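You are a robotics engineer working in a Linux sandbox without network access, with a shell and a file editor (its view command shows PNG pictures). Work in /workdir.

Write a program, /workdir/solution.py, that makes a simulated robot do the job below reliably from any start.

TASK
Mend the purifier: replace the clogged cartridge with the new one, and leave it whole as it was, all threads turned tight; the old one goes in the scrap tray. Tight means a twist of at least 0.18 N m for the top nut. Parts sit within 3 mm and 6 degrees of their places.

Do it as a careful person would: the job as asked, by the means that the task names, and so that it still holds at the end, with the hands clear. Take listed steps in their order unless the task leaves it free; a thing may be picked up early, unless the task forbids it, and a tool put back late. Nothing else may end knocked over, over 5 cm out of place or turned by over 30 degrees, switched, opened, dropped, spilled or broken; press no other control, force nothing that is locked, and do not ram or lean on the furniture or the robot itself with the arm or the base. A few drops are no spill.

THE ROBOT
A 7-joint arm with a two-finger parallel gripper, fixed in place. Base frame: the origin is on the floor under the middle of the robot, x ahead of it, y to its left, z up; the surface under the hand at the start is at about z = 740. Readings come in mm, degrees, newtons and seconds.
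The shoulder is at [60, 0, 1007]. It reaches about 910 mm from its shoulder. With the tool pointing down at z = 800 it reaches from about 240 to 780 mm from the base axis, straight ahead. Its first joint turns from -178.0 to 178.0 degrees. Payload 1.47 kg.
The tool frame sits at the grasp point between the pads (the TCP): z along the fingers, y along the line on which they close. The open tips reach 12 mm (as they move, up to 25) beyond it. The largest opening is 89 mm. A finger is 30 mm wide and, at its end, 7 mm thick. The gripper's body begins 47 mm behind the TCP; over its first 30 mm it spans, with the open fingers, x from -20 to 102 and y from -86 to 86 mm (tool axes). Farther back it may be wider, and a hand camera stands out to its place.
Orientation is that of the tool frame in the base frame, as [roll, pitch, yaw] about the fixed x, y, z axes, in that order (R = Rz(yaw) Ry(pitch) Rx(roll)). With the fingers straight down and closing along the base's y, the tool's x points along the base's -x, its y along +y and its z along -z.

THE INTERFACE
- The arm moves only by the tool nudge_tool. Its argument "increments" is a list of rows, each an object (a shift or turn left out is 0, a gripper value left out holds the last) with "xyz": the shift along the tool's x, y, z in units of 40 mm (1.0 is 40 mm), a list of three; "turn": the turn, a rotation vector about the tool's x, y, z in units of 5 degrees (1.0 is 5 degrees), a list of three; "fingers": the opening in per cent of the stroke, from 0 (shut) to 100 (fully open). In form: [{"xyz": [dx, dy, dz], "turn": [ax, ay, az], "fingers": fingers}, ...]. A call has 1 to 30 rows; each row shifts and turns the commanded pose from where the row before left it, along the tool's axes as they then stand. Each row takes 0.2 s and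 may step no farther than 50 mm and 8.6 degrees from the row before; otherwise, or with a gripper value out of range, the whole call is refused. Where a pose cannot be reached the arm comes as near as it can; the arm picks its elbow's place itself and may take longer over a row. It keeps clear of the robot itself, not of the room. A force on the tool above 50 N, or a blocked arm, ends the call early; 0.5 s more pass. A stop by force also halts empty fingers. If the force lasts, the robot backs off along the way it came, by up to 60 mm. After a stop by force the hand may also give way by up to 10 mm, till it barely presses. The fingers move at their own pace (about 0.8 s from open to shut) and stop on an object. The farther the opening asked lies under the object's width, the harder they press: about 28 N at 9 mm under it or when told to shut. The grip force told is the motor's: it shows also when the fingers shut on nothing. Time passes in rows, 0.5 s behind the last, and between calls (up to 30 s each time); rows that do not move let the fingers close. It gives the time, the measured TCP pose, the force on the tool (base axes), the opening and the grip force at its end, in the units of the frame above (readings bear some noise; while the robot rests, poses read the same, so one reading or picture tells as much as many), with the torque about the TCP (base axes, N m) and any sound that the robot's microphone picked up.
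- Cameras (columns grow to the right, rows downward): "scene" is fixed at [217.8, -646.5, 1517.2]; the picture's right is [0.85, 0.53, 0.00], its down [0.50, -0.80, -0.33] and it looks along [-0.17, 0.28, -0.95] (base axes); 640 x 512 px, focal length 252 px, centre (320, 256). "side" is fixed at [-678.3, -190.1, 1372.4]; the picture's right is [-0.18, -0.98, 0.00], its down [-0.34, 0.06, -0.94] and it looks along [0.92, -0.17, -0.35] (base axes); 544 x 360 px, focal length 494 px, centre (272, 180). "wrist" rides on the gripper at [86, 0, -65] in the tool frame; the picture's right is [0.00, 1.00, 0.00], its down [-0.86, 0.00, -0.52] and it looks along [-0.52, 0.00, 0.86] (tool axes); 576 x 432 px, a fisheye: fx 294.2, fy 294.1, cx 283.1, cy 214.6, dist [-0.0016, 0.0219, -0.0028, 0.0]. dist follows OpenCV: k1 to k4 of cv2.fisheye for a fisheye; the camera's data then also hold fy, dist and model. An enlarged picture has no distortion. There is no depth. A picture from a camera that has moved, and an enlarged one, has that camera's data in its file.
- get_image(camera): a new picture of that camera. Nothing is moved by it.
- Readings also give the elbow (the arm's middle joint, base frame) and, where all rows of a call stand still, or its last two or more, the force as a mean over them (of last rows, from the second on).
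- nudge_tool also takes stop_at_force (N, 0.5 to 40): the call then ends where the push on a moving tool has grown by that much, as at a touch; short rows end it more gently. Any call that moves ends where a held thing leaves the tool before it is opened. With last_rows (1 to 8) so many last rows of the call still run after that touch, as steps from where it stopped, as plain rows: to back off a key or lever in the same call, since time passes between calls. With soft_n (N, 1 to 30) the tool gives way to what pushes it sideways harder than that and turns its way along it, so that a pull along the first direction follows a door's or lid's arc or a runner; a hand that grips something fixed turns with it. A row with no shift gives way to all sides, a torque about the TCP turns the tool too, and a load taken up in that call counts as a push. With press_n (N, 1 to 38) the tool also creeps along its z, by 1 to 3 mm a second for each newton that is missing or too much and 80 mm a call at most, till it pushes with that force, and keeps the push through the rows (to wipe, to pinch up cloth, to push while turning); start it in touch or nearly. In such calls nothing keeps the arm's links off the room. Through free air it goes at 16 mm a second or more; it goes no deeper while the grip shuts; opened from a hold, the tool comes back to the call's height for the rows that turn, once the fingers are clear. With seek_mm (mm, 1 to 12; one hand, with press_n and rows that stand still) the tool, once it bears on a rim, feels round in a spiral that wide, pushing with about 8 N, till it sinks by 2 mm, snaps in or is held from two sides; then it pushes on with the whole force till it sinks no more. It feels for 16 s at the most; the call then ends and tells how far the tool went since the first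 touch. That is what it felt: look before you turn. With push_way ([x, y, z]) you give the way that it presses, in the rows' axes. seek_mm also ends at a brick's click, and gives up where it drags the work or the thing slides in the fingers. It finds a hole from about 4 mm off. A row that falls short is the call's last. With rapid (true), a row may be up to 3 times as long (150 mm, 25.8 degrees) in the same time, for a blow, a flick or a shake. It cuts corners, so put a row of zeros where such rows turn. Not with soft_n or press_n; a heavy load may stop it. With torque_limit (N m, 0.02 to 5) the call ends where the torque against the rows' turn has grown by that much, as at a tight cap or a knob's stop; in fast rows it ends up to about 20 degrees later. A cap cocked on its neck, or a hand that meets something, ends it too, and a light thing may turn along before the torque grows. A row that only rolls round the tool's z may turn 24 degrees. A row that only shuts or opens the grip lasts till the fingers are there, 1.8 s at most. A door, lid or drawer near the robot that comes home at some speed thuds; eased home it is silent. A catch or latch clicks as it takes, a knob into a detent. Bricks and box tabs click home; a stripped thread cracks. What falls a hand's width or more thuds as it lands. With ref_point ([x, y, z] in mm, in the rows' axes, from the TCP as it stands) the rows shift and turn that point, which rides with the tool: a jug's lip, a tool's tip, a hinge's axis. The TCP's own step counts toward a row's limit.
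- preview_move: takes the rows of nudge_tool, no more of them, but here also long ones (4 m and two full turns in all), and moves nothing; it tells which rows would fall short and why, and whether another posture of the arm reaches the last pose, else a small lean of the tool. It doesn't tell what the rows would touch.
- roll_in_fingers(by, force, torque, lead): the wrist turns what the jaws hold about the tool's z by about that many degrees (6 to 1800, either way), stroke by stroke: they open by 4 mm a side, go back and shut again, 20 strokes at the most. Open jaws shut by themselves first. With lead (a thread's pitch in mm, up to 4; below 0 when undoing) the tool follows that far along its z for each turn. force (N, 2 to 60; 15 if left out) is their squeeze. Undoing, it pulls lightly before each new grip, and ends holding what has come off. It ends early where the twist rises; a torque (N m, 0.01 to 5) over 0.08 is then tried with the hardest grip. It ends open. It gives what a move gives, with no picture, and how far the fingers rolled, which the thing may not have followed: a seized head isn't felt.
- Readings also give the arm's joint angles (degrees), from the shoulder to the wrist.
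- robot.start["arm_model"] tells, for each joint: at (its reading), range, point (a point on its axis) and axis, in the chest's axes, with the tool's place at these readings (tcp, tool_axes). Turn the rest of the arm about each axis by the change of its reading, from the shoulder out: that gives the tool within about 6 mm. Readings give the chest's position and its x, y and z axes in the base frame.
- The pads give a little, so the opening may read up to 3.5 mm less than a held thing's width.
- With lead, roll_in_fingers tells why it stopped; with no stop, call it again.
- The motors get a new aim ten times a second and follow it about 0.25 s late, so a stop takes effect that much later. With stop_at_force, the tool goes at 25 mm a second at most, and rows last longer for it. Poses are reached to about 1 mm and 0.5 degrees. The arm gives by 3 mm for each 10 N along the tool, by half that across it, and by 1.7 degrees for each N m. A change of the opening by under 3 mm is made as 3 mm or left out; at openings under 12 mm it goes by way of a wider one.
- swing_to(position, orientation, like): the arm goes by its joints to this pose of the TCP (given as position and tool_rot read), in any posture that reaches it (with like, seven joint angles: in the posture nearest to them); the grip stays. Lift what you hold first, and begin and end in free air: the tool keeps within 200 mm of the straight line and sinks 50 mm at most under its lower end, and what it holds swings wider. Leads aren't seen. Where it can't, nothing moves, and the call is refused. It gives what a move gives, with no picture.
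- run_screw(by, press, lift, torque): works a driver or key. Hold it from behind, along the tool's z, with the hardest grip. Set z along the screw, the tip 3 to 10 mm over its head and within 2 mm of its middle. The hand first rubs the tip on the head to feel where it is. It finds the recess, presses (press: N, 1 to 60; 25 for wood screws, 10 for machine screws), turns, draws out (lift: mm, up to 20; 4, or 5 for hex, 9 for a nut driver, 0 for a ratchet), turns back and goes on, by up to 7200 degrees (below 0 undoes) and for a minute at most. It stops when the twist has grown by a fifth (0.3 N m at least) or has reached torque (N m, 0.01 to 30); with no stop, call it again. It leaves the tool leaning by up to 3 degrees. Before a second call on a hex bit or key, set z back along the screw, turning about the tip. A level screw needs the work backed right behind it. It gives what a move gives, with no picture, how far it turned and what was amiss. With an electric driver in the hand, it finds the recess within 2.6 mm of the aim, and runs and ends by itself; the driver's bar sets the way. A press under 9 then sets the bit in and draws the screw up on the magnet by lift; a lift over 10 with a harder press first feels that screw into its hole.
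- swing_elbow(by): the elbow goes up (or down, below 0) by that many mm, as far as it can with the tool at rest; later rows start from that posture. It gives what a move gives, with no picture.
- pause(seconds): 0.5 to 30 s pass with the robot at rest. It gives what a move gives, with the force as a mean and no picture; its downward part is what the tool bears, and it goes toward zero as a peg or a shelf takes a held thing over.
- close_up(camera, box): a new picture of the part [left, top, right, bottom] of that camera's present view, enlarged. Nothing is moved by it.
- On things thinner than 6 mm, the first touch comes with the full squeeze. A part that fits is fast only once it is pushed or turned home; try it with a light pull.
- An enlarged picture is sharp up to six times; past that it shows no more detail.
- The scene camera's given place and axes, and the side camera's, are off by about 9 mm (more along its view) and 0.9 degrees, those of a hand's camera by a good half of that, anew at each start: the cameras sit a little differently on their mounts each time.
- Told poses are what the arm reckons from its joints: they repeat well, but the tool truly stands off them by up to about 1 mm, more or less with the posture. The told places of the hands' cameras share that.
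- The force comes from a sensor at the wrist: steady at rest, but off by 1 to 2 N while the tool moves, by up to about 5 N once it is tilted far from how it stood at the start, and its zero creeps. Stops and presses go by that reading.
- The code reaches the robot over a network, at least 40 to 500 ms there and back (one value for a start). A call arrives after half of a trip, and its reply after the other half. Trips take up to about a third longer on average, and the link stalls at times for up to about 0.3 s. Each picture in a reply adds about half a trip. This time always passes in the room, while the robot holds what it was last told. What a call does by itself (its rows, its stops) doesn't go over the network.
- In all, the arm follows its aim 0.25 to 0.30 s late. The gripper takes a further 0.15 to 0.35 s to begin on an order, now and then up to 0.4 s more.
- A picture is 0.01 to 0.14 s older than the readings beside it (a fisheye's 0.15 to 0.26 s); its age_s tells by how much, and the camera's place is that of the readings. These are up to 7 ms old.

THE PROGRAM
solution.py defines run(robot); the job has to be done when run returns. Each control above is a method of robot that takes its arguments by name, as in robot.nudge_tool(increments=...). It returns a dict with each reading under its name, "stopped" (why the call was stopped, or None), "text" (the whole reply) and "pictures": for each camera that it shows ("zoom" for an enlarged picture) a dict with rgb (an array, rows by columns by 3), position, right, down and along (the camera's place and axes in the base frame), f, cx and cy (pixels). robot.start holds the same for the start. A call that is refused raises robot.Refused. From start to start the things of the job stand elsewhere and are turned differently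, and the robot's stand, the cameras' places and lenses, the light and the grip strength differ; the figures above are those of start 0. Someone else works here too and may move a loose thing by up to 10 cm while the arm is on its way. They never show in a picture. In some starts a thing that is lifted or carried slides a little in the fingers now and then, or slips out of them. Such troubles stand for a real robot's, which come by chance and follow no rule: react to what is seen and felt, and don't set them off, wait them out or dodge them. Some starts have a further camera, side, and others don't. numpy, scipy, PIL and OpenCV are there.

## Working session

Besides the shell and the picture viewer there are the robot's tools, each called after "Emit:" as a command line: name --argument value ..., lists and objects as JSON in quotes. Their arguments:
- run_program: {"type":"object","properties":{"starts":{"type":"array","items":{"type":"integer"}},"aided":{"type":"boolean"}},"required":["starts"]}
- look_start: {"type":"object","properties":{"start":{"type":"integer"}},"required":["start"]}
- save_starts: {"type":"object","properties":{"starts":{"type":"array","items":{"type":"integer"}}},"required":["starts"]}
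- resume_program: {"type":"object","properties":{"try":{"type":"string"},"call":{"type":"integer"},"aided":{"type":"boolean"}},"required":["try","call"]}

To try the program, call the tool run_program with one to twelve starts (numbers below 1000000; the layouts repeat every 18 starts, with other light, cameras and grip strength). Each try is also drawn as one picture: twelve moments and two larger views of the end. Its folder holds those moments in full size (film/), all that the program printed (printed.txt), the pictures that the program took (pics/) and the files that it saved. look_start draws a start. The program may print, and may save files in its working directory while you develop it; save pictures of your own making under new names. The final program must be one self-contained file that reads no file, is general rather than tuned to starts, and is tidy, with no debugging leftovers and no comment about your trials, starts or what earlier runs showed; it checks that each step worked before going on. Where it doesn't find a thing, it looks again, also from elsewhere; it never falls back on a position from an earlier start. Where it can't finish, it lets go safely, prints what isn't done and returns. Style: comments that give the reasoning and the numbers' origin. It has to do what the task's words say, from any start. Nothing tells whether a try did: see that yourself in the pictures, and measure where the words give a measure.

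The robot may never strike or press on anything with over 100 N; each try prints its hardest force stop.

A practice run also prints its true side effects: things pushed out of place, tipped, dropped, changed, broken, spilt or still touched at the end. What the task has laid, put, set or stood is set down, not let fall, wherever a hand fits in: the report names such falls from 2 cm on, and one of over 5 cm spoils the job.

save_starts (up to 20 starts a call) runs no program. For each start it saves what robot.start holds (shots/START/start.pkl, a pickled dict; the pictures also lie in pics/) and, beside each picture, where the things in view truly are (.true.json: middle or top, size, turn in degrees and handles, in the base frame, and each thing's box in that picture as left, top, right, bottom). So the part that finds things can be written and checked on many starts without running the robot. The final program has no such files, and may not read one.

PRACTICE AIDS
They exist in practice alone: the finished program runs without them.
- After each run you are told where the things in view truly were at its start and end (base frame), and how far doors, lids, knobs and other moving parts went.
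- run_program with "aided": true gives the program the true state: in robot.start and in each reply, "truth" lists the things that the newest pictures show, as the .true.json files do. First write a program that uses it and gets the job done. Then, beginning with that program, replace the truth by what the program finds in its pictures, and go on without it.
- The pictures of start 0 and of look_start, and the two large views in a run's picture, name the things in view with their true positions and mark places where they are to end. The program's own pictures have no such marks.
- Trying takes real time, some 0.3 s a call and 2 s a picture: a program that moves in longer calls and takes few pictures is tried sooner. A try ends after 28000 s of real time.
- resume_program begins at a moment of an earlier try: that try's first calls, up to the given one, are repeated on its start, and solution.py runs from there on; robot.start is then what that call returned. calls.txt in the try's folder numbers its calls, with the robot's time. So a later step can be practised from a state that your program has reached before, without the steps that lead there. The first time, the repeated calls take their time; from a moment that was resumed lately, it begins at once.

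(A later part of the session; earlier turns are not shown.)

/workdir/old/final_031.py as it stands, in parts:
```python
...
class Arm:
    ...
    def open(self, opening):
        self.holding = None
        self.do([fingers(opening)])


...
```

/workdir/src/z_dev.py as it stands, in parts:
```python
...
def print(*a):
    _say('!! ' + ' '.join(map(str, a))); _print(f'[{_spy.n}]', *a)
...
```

View /workdir/dev/end031.png

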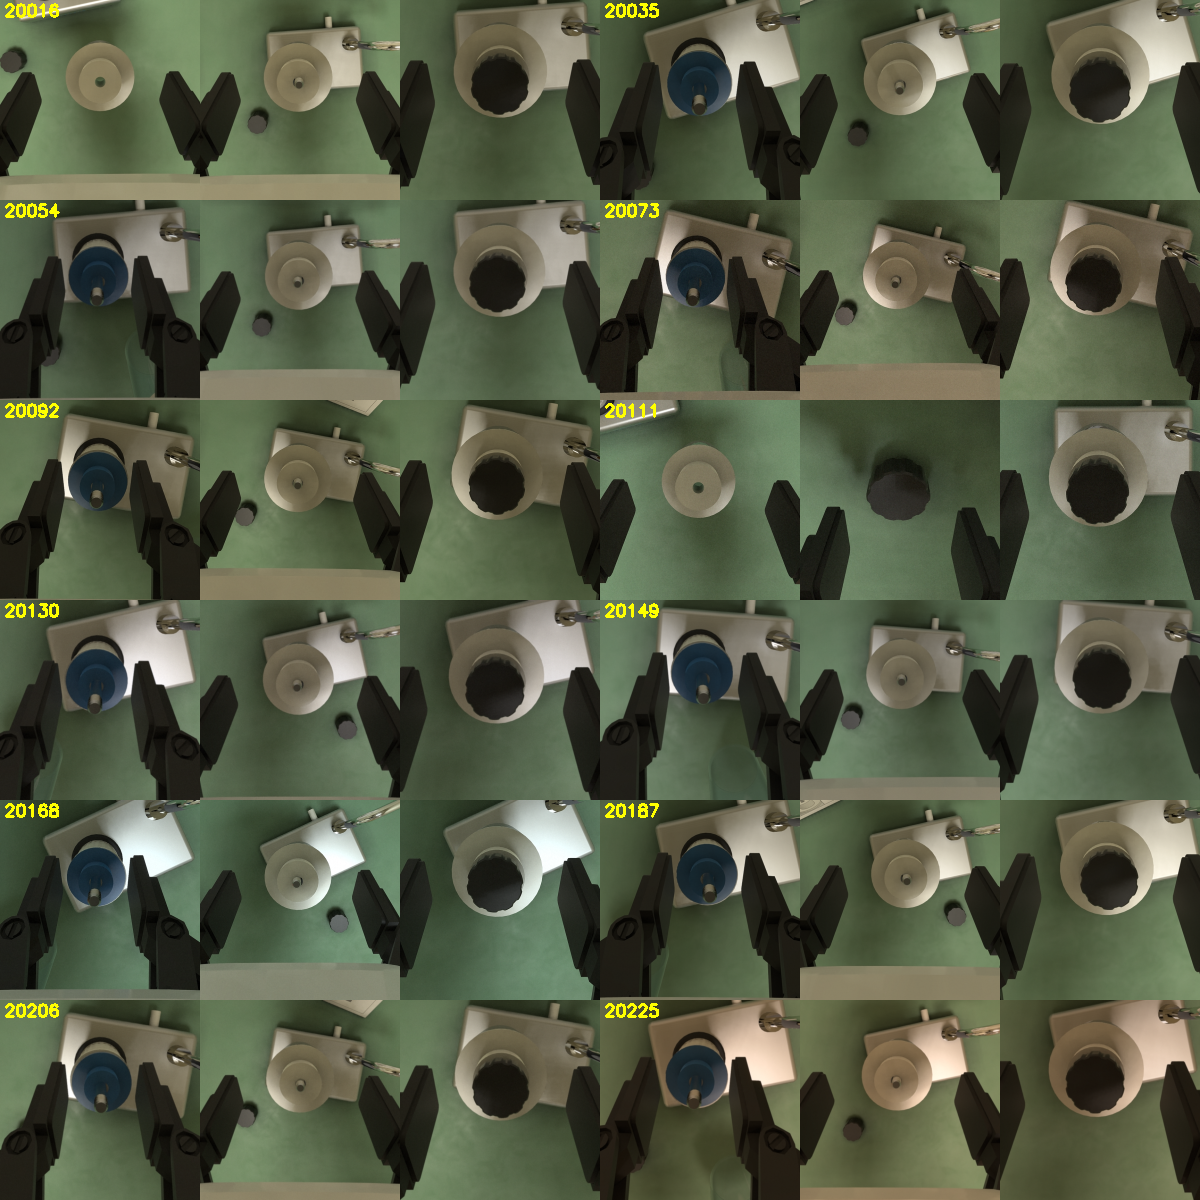

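View /workdir/runs/031_start20130/film.png

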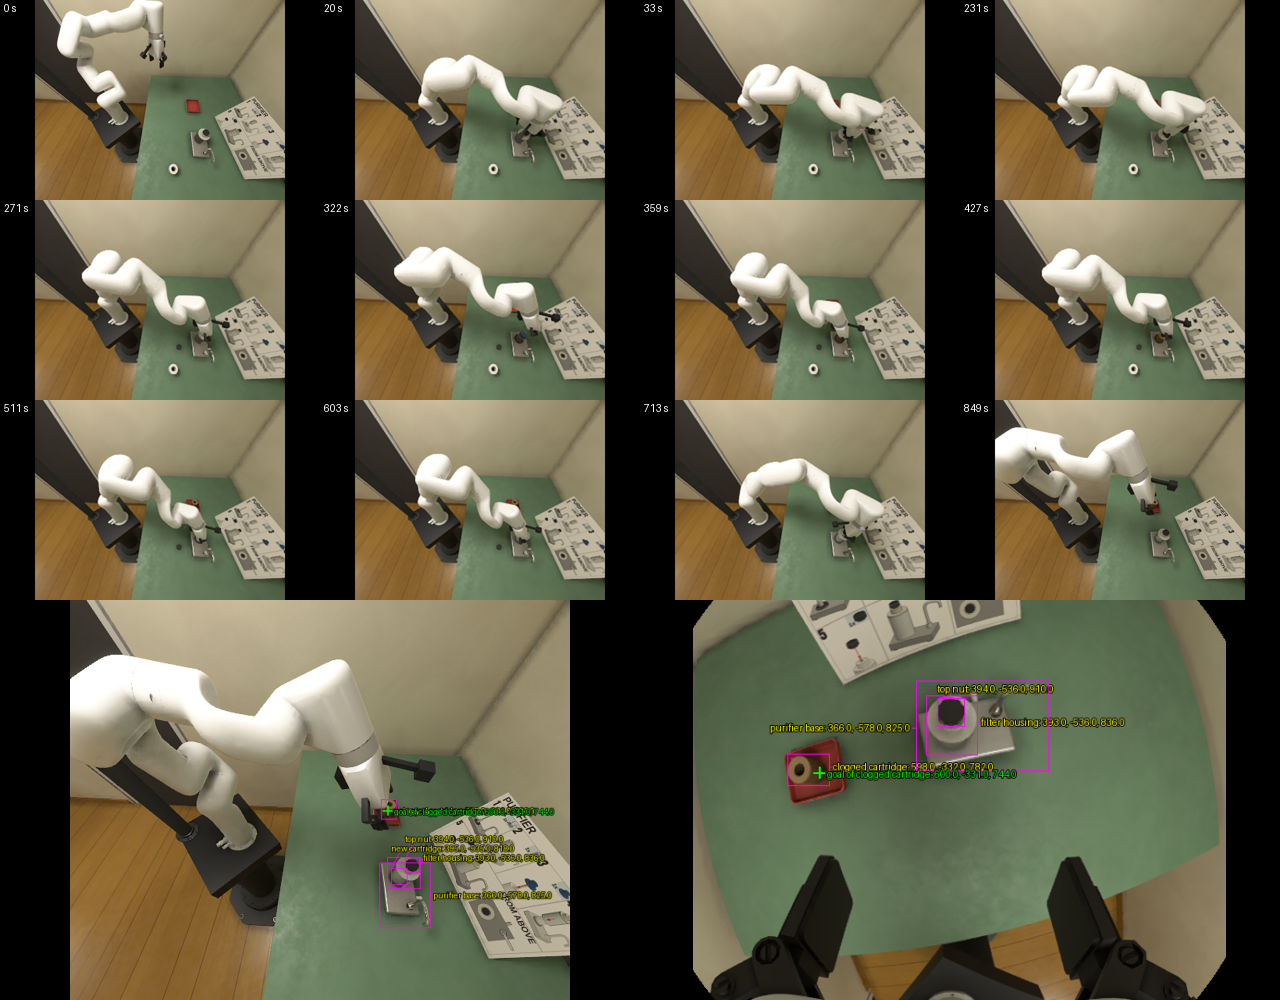

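```bash
cd /workdir && for s in 20168 20035; do grep roll_in runs/031_start$s/calls.txt | tail -1; done; cat > solution.py <<'E'
import numpy as np
def run(robot):
    r = robot.nudge_tool(increments=[{"fingers": 0}])
    r = robot.nudge_tool(increments=[{}] * 4)
    zero, j0 = r["moment"][2], r["joint angles"][6]
    print("width", r["width"], "zero", zero, "j7", j0)
    out = []
    for k in range(24):
        r = robot.nudge_tool(increments=[{"turn": [0, 0, -0.2]}, {}, {}])
        out.append((round(r["joint angles"][6] - j0, 1), round(r["moment"][2] - zero, 2)))
    print("undoing:", out)
    robot.nudge_tool(increments=[{"fingers": 70}])
E
```

```text
290 1026.9 s roll_in_fingers
244 992.0 s roll_in_fingers
```

Emit:
resume_program --try "031_start20168" --call 290

```text
start 20168: the program ran to its end; ended at 1065 s after 27 calls; force stops 0; side effects: none; picture: runs/032_start20168/film.png
truly, at the start (base frame, mm): new cartridge middle [503.0, -534.0, 778.0], turned 144.0 degrees; pressure plate middle [608.0, -250.0, 866.0], turned -90.0 degrees; filter housing middle [608.0, -250.0, 836.0], turned -90.0 degrees; top nut middle [608.0, -250.0, 910.0], turned -90.0 degrees; clogged cartridge middle [608.0, -250.0, 818.0], turned -90.0 degrees; scrap tray top [608.0, 40.0, 744.0], turned -90.0 degrees; scrap tray middle [608.0, 40.0, 752.0], turned -90.0 degrees
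truly, at the end (base frame, mm): new cartridge middle [607.0, -250.0, 818.0], turned 168.0 degrees; pressure plate middle [608.0, -250.0, 866.0], turned -91.0 degrees; filter housing middle [607.0, -250.0, 836.0], turned -81.0 degrees; top nut middle [608.0, -250.0, 910.0], turned -45.0 degrees; clogged cartridge middle [604.0, 38.0, 782.0], turned -58.0 degrees; scrap tray top [608.0, 40.0, 744.0], turned -90.0 degrees; purifier base middle [618.0, -300.0, 825.0], turned -90.0 degrees; leaflet middle [916.0, -210.0, 873.0], turned -100.0 degrees; scrap tray middle [608.0, 40.0, 752.0], turned -90.0 degrees
width 34.8 zero 0.12 j7 -34.6
undoing: [(-0.5, -0.31), (-1.4, -0.35), (-2.4, -0.69), (-3.3, -0.66), (-4.4, -0.62), (-5.4, -0.61), (-6.4, -0.28), (-7.5, -0.52), (-8.2, -0.33), (-9.4, -0.46), (-10.1, -0.51), (-11.2, -0.41), (-11.9, -0.27), (-13.0, -0.27), (-14.3, -0.25), (-14.9, -0.21), (-16.1, -0.3), (-17.0, -0.36), (-18.0, -0.38), (-18.8, -0.18), (-19.8, -0.24), (-20.9, -0.23), (-21.6, -0.24), (-22.8, -0.24)]
```

Emit:
resume_program --try "031_start20035" --call 244

```text
start 20035: the program ran to its end; ended at 1036 s after 27 calls; force stops 0; side effects: none; picture: runs/033_start20035/film.png
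truly, at the start (base frame, mm): new cartridge middle [231.0, -473.0, 778.0], turned 99.0 degrees; pressure plate middle [394.0, -607.0, 866.0], turned -135.0 degrees; filter housing middle [394.0, -607.0, 836.0], turned -135.0 degrees; top nut middle [394.0, -607.0, 910.0], turned -135.0 degrees; clogged cartridge middle [394.0, -607.0, 818.0], turned -135.0 degrees; scrap tray top [600.0, -402.0, 744.0], turned -135.0 degrees
truly, at the end (base frame, mm): new cartridge middle [393.0, -606.0, 818.0], turned 106.0 degrees; pressure plate middle [394.0, -606.0, 866.0], turned -136.0 degrees; filter housing middle [394.0, -607.0, 836.0], turned 108.0 degrees; top nut middle [394.0, -606.0, 910.0], turned -151.0 degrees; clogged cartridge middle [600.0, -402.0, 782.0], turned -111.0 degrees; scrap tray top [600.0, -402.0, 744.0], turned -135.0 degrees; purifier base middle [366.0, -649.0, 825.0], turned -135.0 degrees; leaflet middle [569.0, -793.0, 873.0], turned -131.0 degrees; scrap tray middle [600.0, -402.0, 752.0], turned -135.0 degrees
width 34.9 zero 0.03 j7 34.2
undoing: [(-0.7, -0.2), (-1.6, -0.27), (-2.9, -0.22), (-3.6, -0.22), (-4.3, -0.2), (-5.7, -0.17), (-6.5, -0.17), (-7.4, -0.27), (-8.3, -0.16), (-9.2, -0.18), (-10.4, -0.19), (-11.4, -0.16), (-12.2, -0.13), (-13.1, -0.22), (-14.2, -0.17), (-15.0, -0.17), (-16.1, -0.19), (-17.0, -0.2), (-17.9, -0.1), (-19.2, -0.16), (-20.0, -0.13), (-21.1, -0.16), (-21.9, -0.18), (-22.9, -0.12)]
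```

```bash
cd /workdir && cp old/final_031.py solution.py && md5sum solution.py
```

```text
8f44a281d33f7b240f5b16a2c8611065  solution.py
```

```bash
cd /workdir && cat > solution.py <<'E'
import numpy as np
def run(robot):
    r = robot.nudge_tool(increments=[{}] * 4)
    zero, j0, f0 = r["moment"][2], r["joint angles"][6], np.array(r["ft_force"])
    r = robot.nudge_tool(increments=[{"fingers": 0}])
    r = robot.nudge_tool(increments=[{}] * 4)
    print("width", r["width"], "zero open", zero, "shut", r["moment"], r["ft_force"], "j7", j0)
    out = []
    for k in range(50):
        r = robot.nudge_tool(increments=[{"turn": [0, 0, 0.2 if k < 10 else 0.5]}, {}, {}])
        out.append(f"{r['joint angles'][6] - j0:.0f}:{r['moment'][2] - zero:.2f}/{np.linalg.norm((r['ft_force'] - f0)[:2]):.0f}{r.get('sound') or ''}")
    print("tightening:", *out)
    robot.nudge_tool(increments=[{"fingers": 70}])
E
```

```text
(no output)
```

Emit:
resume_program --try "031_start20035" --call 244

```text
start 20035: the program ran to its end; ended at 1080 s after 54 calls; force stops 0; side effects: none; picture: runs/034_start20035/film.png
truly, at the start (base frame, mm): new cartridge middle [231.0, -473.0, 778.0], turned 99.0 degrees; pressure plate middle [394.0, -607.0, 866.0], turned -135.0 degrees; filter housing middle [394.0, -607.0, 836.0], turned -135.0 degrees; top nut middle [394.0, -607.0, 910.0], turned -135.0 degrees; clogged cartridge middle [394.0, -607.0, 818.0], turned -135.0 degrees; scrap tray top [600.0, -402.0, 744.0], turned -135.0 degrees
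truly, at the end (base frame, mm): new cartridge middle [398.0, -608.0, 818.0], turned 104.0 degrees; pressure plate middle [399.0, -608.0, 866.0], turned -139.0 degrees; filter housing middle [399.0, -609.0, 836.0], turned 105.0 degrees; top nut middle [399.0, -608.0, 910.0], turned 142.0 degrees; clogged cartridge middle [600.0, -402.0, 782.0], turned -111.0 degrees; scrap tray top [600.0, -402.0, 744.0], turned -135.0 degrees; purifier base middle [368.0, -650.0, 825.0], turned -137.0 degrees; leaflet middle [569.0, -793.0, 873.0], turned -131.0 degrees; scrap tray middle [600.0, -402.0, 752.0], turned -135.0 degrees
width 34.9 zero open 0.01 shut [0.02, -0.09, 0.03] [-0.6, -0.1, -0.7] j7 34.2
tightening: 0:0.19/1 1:0.28/1 2:0.26/0 3:0.30/1 4:0.27/1 5:0.25/2 6:0.28/0 7:0.23/1 8:0.30/1 8:0.36/4 11:0.38/6 13:0.38/4 16:0.37/6 18:0.41/6 21:0.36/7 23:0.37/7 26:0.39/6 28:0.39/4 30:0.41/2 33:0.38/2 35:0.40/6 38:0.40/6 40:0.37/7 43:0.33/6 45:0.36/6 47:0.30/7 50:0.28/6 52:0.22/6 55:0.16/7 57:0.20/6 60:0.30/7 62:0.16/3 64:0.42/3 67:0.40/4 69:0.44/3 72:0.44/4 74:0.43/4 77:0.35/3 80:0.32/7 82:0.36/7 84:0.26/5 86:0.37/5 89:0.15/6 91:0.29/5 94:0.03/5 96:0.18/5 98:0.35/6 100:0.57/4 103:0.46/5 106:0.49/4
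```

Emit:
resume_program --try "031_start20168" --call 290

```text
start 20168: the program ran to its end; ended at 1101 s after 54 calls; force stops 0; side effects: none; picture: runs/035_start20168/film.png
truly, at the start (base frame, mm): new cartridge middle [503.0, -534.0, 778.0], turned 144.0 degrees; pressure plate middle [608.0, -250.0, 866.0], turned -90.0 degrees; filter housing middle [608.0, -250.0, 836.0], turned -90.0 degrees; top nut middle [608.0, -250.0, 910.0], turned -90.0 degrees; clogged cartridge middle [608.0, -250.0, 818.0], turned -90.0 degrees; scrap tray top [608.0, 40.0, 744.0], turned -90.0 degrees; scrap tray middle [608.0, 40.0, 752.0], turned -90.0 degrees
truly, at the end (base frame, mm): new cartridge middle [608.0, -250.0, 818.0], turned 167.0 degrees; pressure plate middle [609.0, -250.0, 866.0], turned -92.0 degrees; filter housing middle [608.0, -250.0, 836.0], turned -82.0 degrees; top nut middle [608.0, -249.0, 910.0], turned -76.0 degrees; clogged cartridge middle [604.0, 38.0, 782.0], turned -58.0 degrees; scrap tray top [608.0, 40.0, 744.0], turned -90.0 degrees; purifier base middle [618.0, -300.0, 825.0], turned -90.0 degrees; leaflet middle [916.0, -210.0, 873.0], turned -100.0 degrees; scrap tray middle [608.0, 40.0, 752.0], turned -90.0 degrees
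width 34.8 zero open -0.01 shut [-0.16, -0.16, 0.13] [-1.6, 1.8, 1.5] j7 -34.7
tightening: 0:0.06/2 1:0.52/1 2:0.36/2 2:0.44/2 4:0.65/1 5:0.49/1 6:0.59/1 6:0.58/1 7:0.63/1 8:0.58/1 11:0.60/1 13:0.60/0 16:0.53/1 18:0.33/2 21:0.47/3 23:0.24/1 26:0.09/3 28:0.13/1 30:0.08/1 32:0.27/2 34:0.41/0 36:0.78/2 39:0.71/0 42:0.57/1 44:0.41/1 47:0.56/2 49:0.43/2 51:0.23/3 54:0.44/2 56:0.38/1 59:0.17/3 61:0.10/4 63:0.24/3 65:0.74/3 68:0.45/3 70:0.66/3 72:0.32/3 75:0.34/4 77:0.44/4 80:0.38/4 82:0.18/3 85:0.37/2 87:0.21/4 90:0.15/4 92:0.18/4 94:0.52/3 96:0.63/3 98:0.50/2 101:0.48/1 103:0.41/2
```

```bash
cd /workdir && cp old/final_031.py solution.py && md5sum solution.py
```

```text
8f44a281d33f7b240f5b16a2c8611065  solution.py
```

```bash
cd /workdir && cat > solution.py <<'E'
import numpy as np
def run(robot):
    def rest(n=8):
        return [robot.nudge_tool(increments=[{}])["moment"][2] for _ in range(n)]
    print("open", rest(5))
    r = robot.nudge_tool(increments=[{"fingers": 0}]); j0 = r["joint angles"][6]
    print("shut", r["finger_force"], rest())
    for k in range(5):
        r = robot.nudge_tool(increments=[{"turn": [0, 0, 0.4]}] * (1 if k < 3 else 3) + [{}, {}])
        print(f"{r['joint angles'][6] - j0:.0f}", r["moment"], rest())
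    robot.nudge_tool(increments=[{"fingers": 70}])
E
```

```text
(no output)
```

Emit:
resume_program --try "031_start20035" --call 244

```text
start 20035: the program ran to its end; ended at 1067 s after 60 calls; force stops 0; side effects: none; picture: runs/036_start20035/film.png
truly, at the start (base frame, mm): new cartridge middle [231.0, -473.0, 778.0], turned 99.0 degrees; pressure plate middle [394.0, -607.0, 866.0], turned -135.0 degrees; filter housing middle [394.0, -607.0, 836.0], turned -135.0 degrees; top nut middle [394.0, -607.0, 910.0], turned -135.0 degrees; clogged cartridge middle [394.0, -607.0, 818.0], turned -135.0 degrees; scrap tray top [600.0, -402.0, 744.0], turned -135.0 degrees
truly, at the end (base frame, mm): new cartridge middle [393.0, -606.0, 818.0], turned 106.0 degrees; pressure plate middle [394.0, -606.0, 866.0], turned -136.0 degrees; filter housing middle [394.0, -607.0, 836.0], turned 108.0 degrees; top nut middle [394.0, -606.0, 910.0], turned 173.0 degrees; clogged cartridge middle [600.0, -402.0, 782.0], turned -111.0 degrees; scrap tray top [600.0, -402.0, 744.0], turned -135.0 degrees; purifier base middle [366.0, -649.0, 825.0], turned -135.0 degrees; leaflet middle [569.0, -793.0, 873.0], turned -131.0 degrees; scrap tray middle [600.0, -402.0, 752.0], turned -135.0 degrees
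open [0.01, 0.01, 0.01, 0.01, 0.01]
shut 27.1 [0.03, 0.04, 0.04, 0.04, 0.04, 0.03, 0.04, 0.04]
2 [0.0, -0.1, 0.25] [0.16, 0.13, 0.12, 0.11, 0.16, 0.12, 0.1, 0.12]
3 [0.07, -0.04, 0.31] [0.17, 0.14, 0.13, 0.15, 0.13, 0.13, 0.12, 0.13]
5 [0.02, -0.06, 0.29] [0.16, 0.13, 0.13, 0.13, 0.11, 0.12, 0.12, 0.12]
11 [0.08, -0.15, 0.39] [0.22, 0.2, 0.18, 0.2, 0.19, 0.17, 0.18, 0.17]
16 [0.17, 0.09, 0.5] [0.28, 0.2, 0.19, 0.18, 0.16, 0.17, 0.16, 0.16]
```

Emit:
resume_program --try "031_start20168" --call 290

```text
start 20168: the program ran to its end; ended at 1089 s after 60 calls; force stops 0; side effects: none; picture: runs/037_start20168/film.png
truly, at the start (base frame, mm): new cartridge middle [503.0, -534.0, 778.0], turned 144.0 degrees; pressure plate middle [608.0, -250.0, 866.0], turned -90.0 degrees; filter housing middle [608.0, -250.0, 836.0], turned -90.0 degrees; top nut middle [608.0, -250.0, 910.0], turned -90.0 degrees; clogged cartridge middle [608.0, -250.0, 818.0], turned -90.0 degrees; scrap tray top [608.0, 40.0, 744.0], turned -90.0 degrees; scrap tray middle [608.0, 40.0, 752.0], turned -90.0 degrees
truly, at the end (base frame, mm): new cartridge middle [607.0, -250.0, 818.0], turned 168.0 degrees; pressure plate middle [608.0, -250.0, 866.0], turned -91.0 degrees; filter housing middle [607.0, -250.0, 836.0], turned -81.0 degrees; top nut middle [608.0, -250.0, 910.0], turned -73.0 degrees; clogged cartridge middle [604.0, 38.0, 782.0], turned -58.0 degrees; scrap tray top [608.0, 40.0, 744.0], turned -90.0 degrees; purifier base middle [618.0, -300.0, 825.0], turned -90.0 degrees; leaflet middle [916.0, -210.0, 873.0], turned -100.0 degrees; scrap tray middle [608.0, 40.0, 752.0], turned -90.0 degrees
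open [-0.01, 0.0, 0.0, 0.0, 0.0]
shut 27.5 [0.13, -0.26, 0.02, 0.01, 0.04, -0.25, -0.16, 0.12]
1 [0.12, 0.31, 0.15] [-0.02, -0.1, 0.26, 0.28, -0.08, 0.17, -0.1, 0.14]
3 [-0.29, 0.11, 0.67] [0.53, 0.21, 0.14, 0.41, 0.05, 0.27, 0.22, -0.04]
4 [-0.23, 0.01, 0.77] [0.24, 0.04, 0.36, -0.04, -0.06, 0.16, 0.05, 0.28]
10 [0.11, -0.02, 0.71] [0.21, 0.14, 0.07, 0.16, 0.48, 0.33, 0.43, 0.12]
16 [-0.1, 0.12, 0.38] [0.46, 0.29, 0.08, 0.32, 0.28, 0.29, -0.09, 0.26]
```

```bash
cd /workdir && cp old/final_031.py solution.py; python3 - <<'E'
import pickle,glob,json
st,C=pickle.load(open('runs/028_start9/calls.pkl','rb'))
print([t for t in st['truth'] if t['name']=='top nut'])
for f in sorted(glob.glob('runs/02[48]_*/calls.pkl')):
    st,C=pickle.load(open(f,'rb'))
    print(f[5:-10],max(r.get('finger_force',0) for _,_,r,_ in C),[r['moment'][2] for n,kw,r,w in C if w[0]=='close' and 34<r['width']<37],end=' | ')
E
```

```text
[{'name': 'top nut', 'centre': [395.0, -536.0, 910.0], 'size': [36.0, 36.0, 20.0], 'yaw': -135.0, 'tilt': 0, 'foot_top_z': [900.0, 920.0]}]
024_start1018 28.5 [0.0, 0.01] | 024_start10189 28.7 [-0.01, 0.01] | 024_start11208 28.4 [0.01, -0.01] | 024_start12227 28.9 [0.0, 0.0] | 024_start2037 28.4 [0.01, 0.0] | 024_start3056 28.5 [0.0, 0.01] | 024_start4075 28.4 [0.0] | 024_start5094 28.5 [0.01, 0.01] | 024_start6113 26.5 [0.0, 0.01] | 024_start7132 28.5 [0.01, 0.01] | 024_start8151 28.6 [0.0, 0.01] | 024_start9170 28.5 [-0.02, 0.02] | 028_start1 25.4 [0.01, 0.0] | 028_start10189 28.3 [-0.01, 0.01] | 028_start15 28.5 [-0.02, -0.02] | 028_start2037 28.6 [0.0, 0.0, -0.01, -0.02, 0.01, 0.01] | 028_start4075 28.4 [-0.02, -0.01] | 028_start5 28.9 [-0.01, 0.0] | 028_start8151 28.4 [0.0, 0.02] | 028_start9 28.7 [0.0, 0.01] | 
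```

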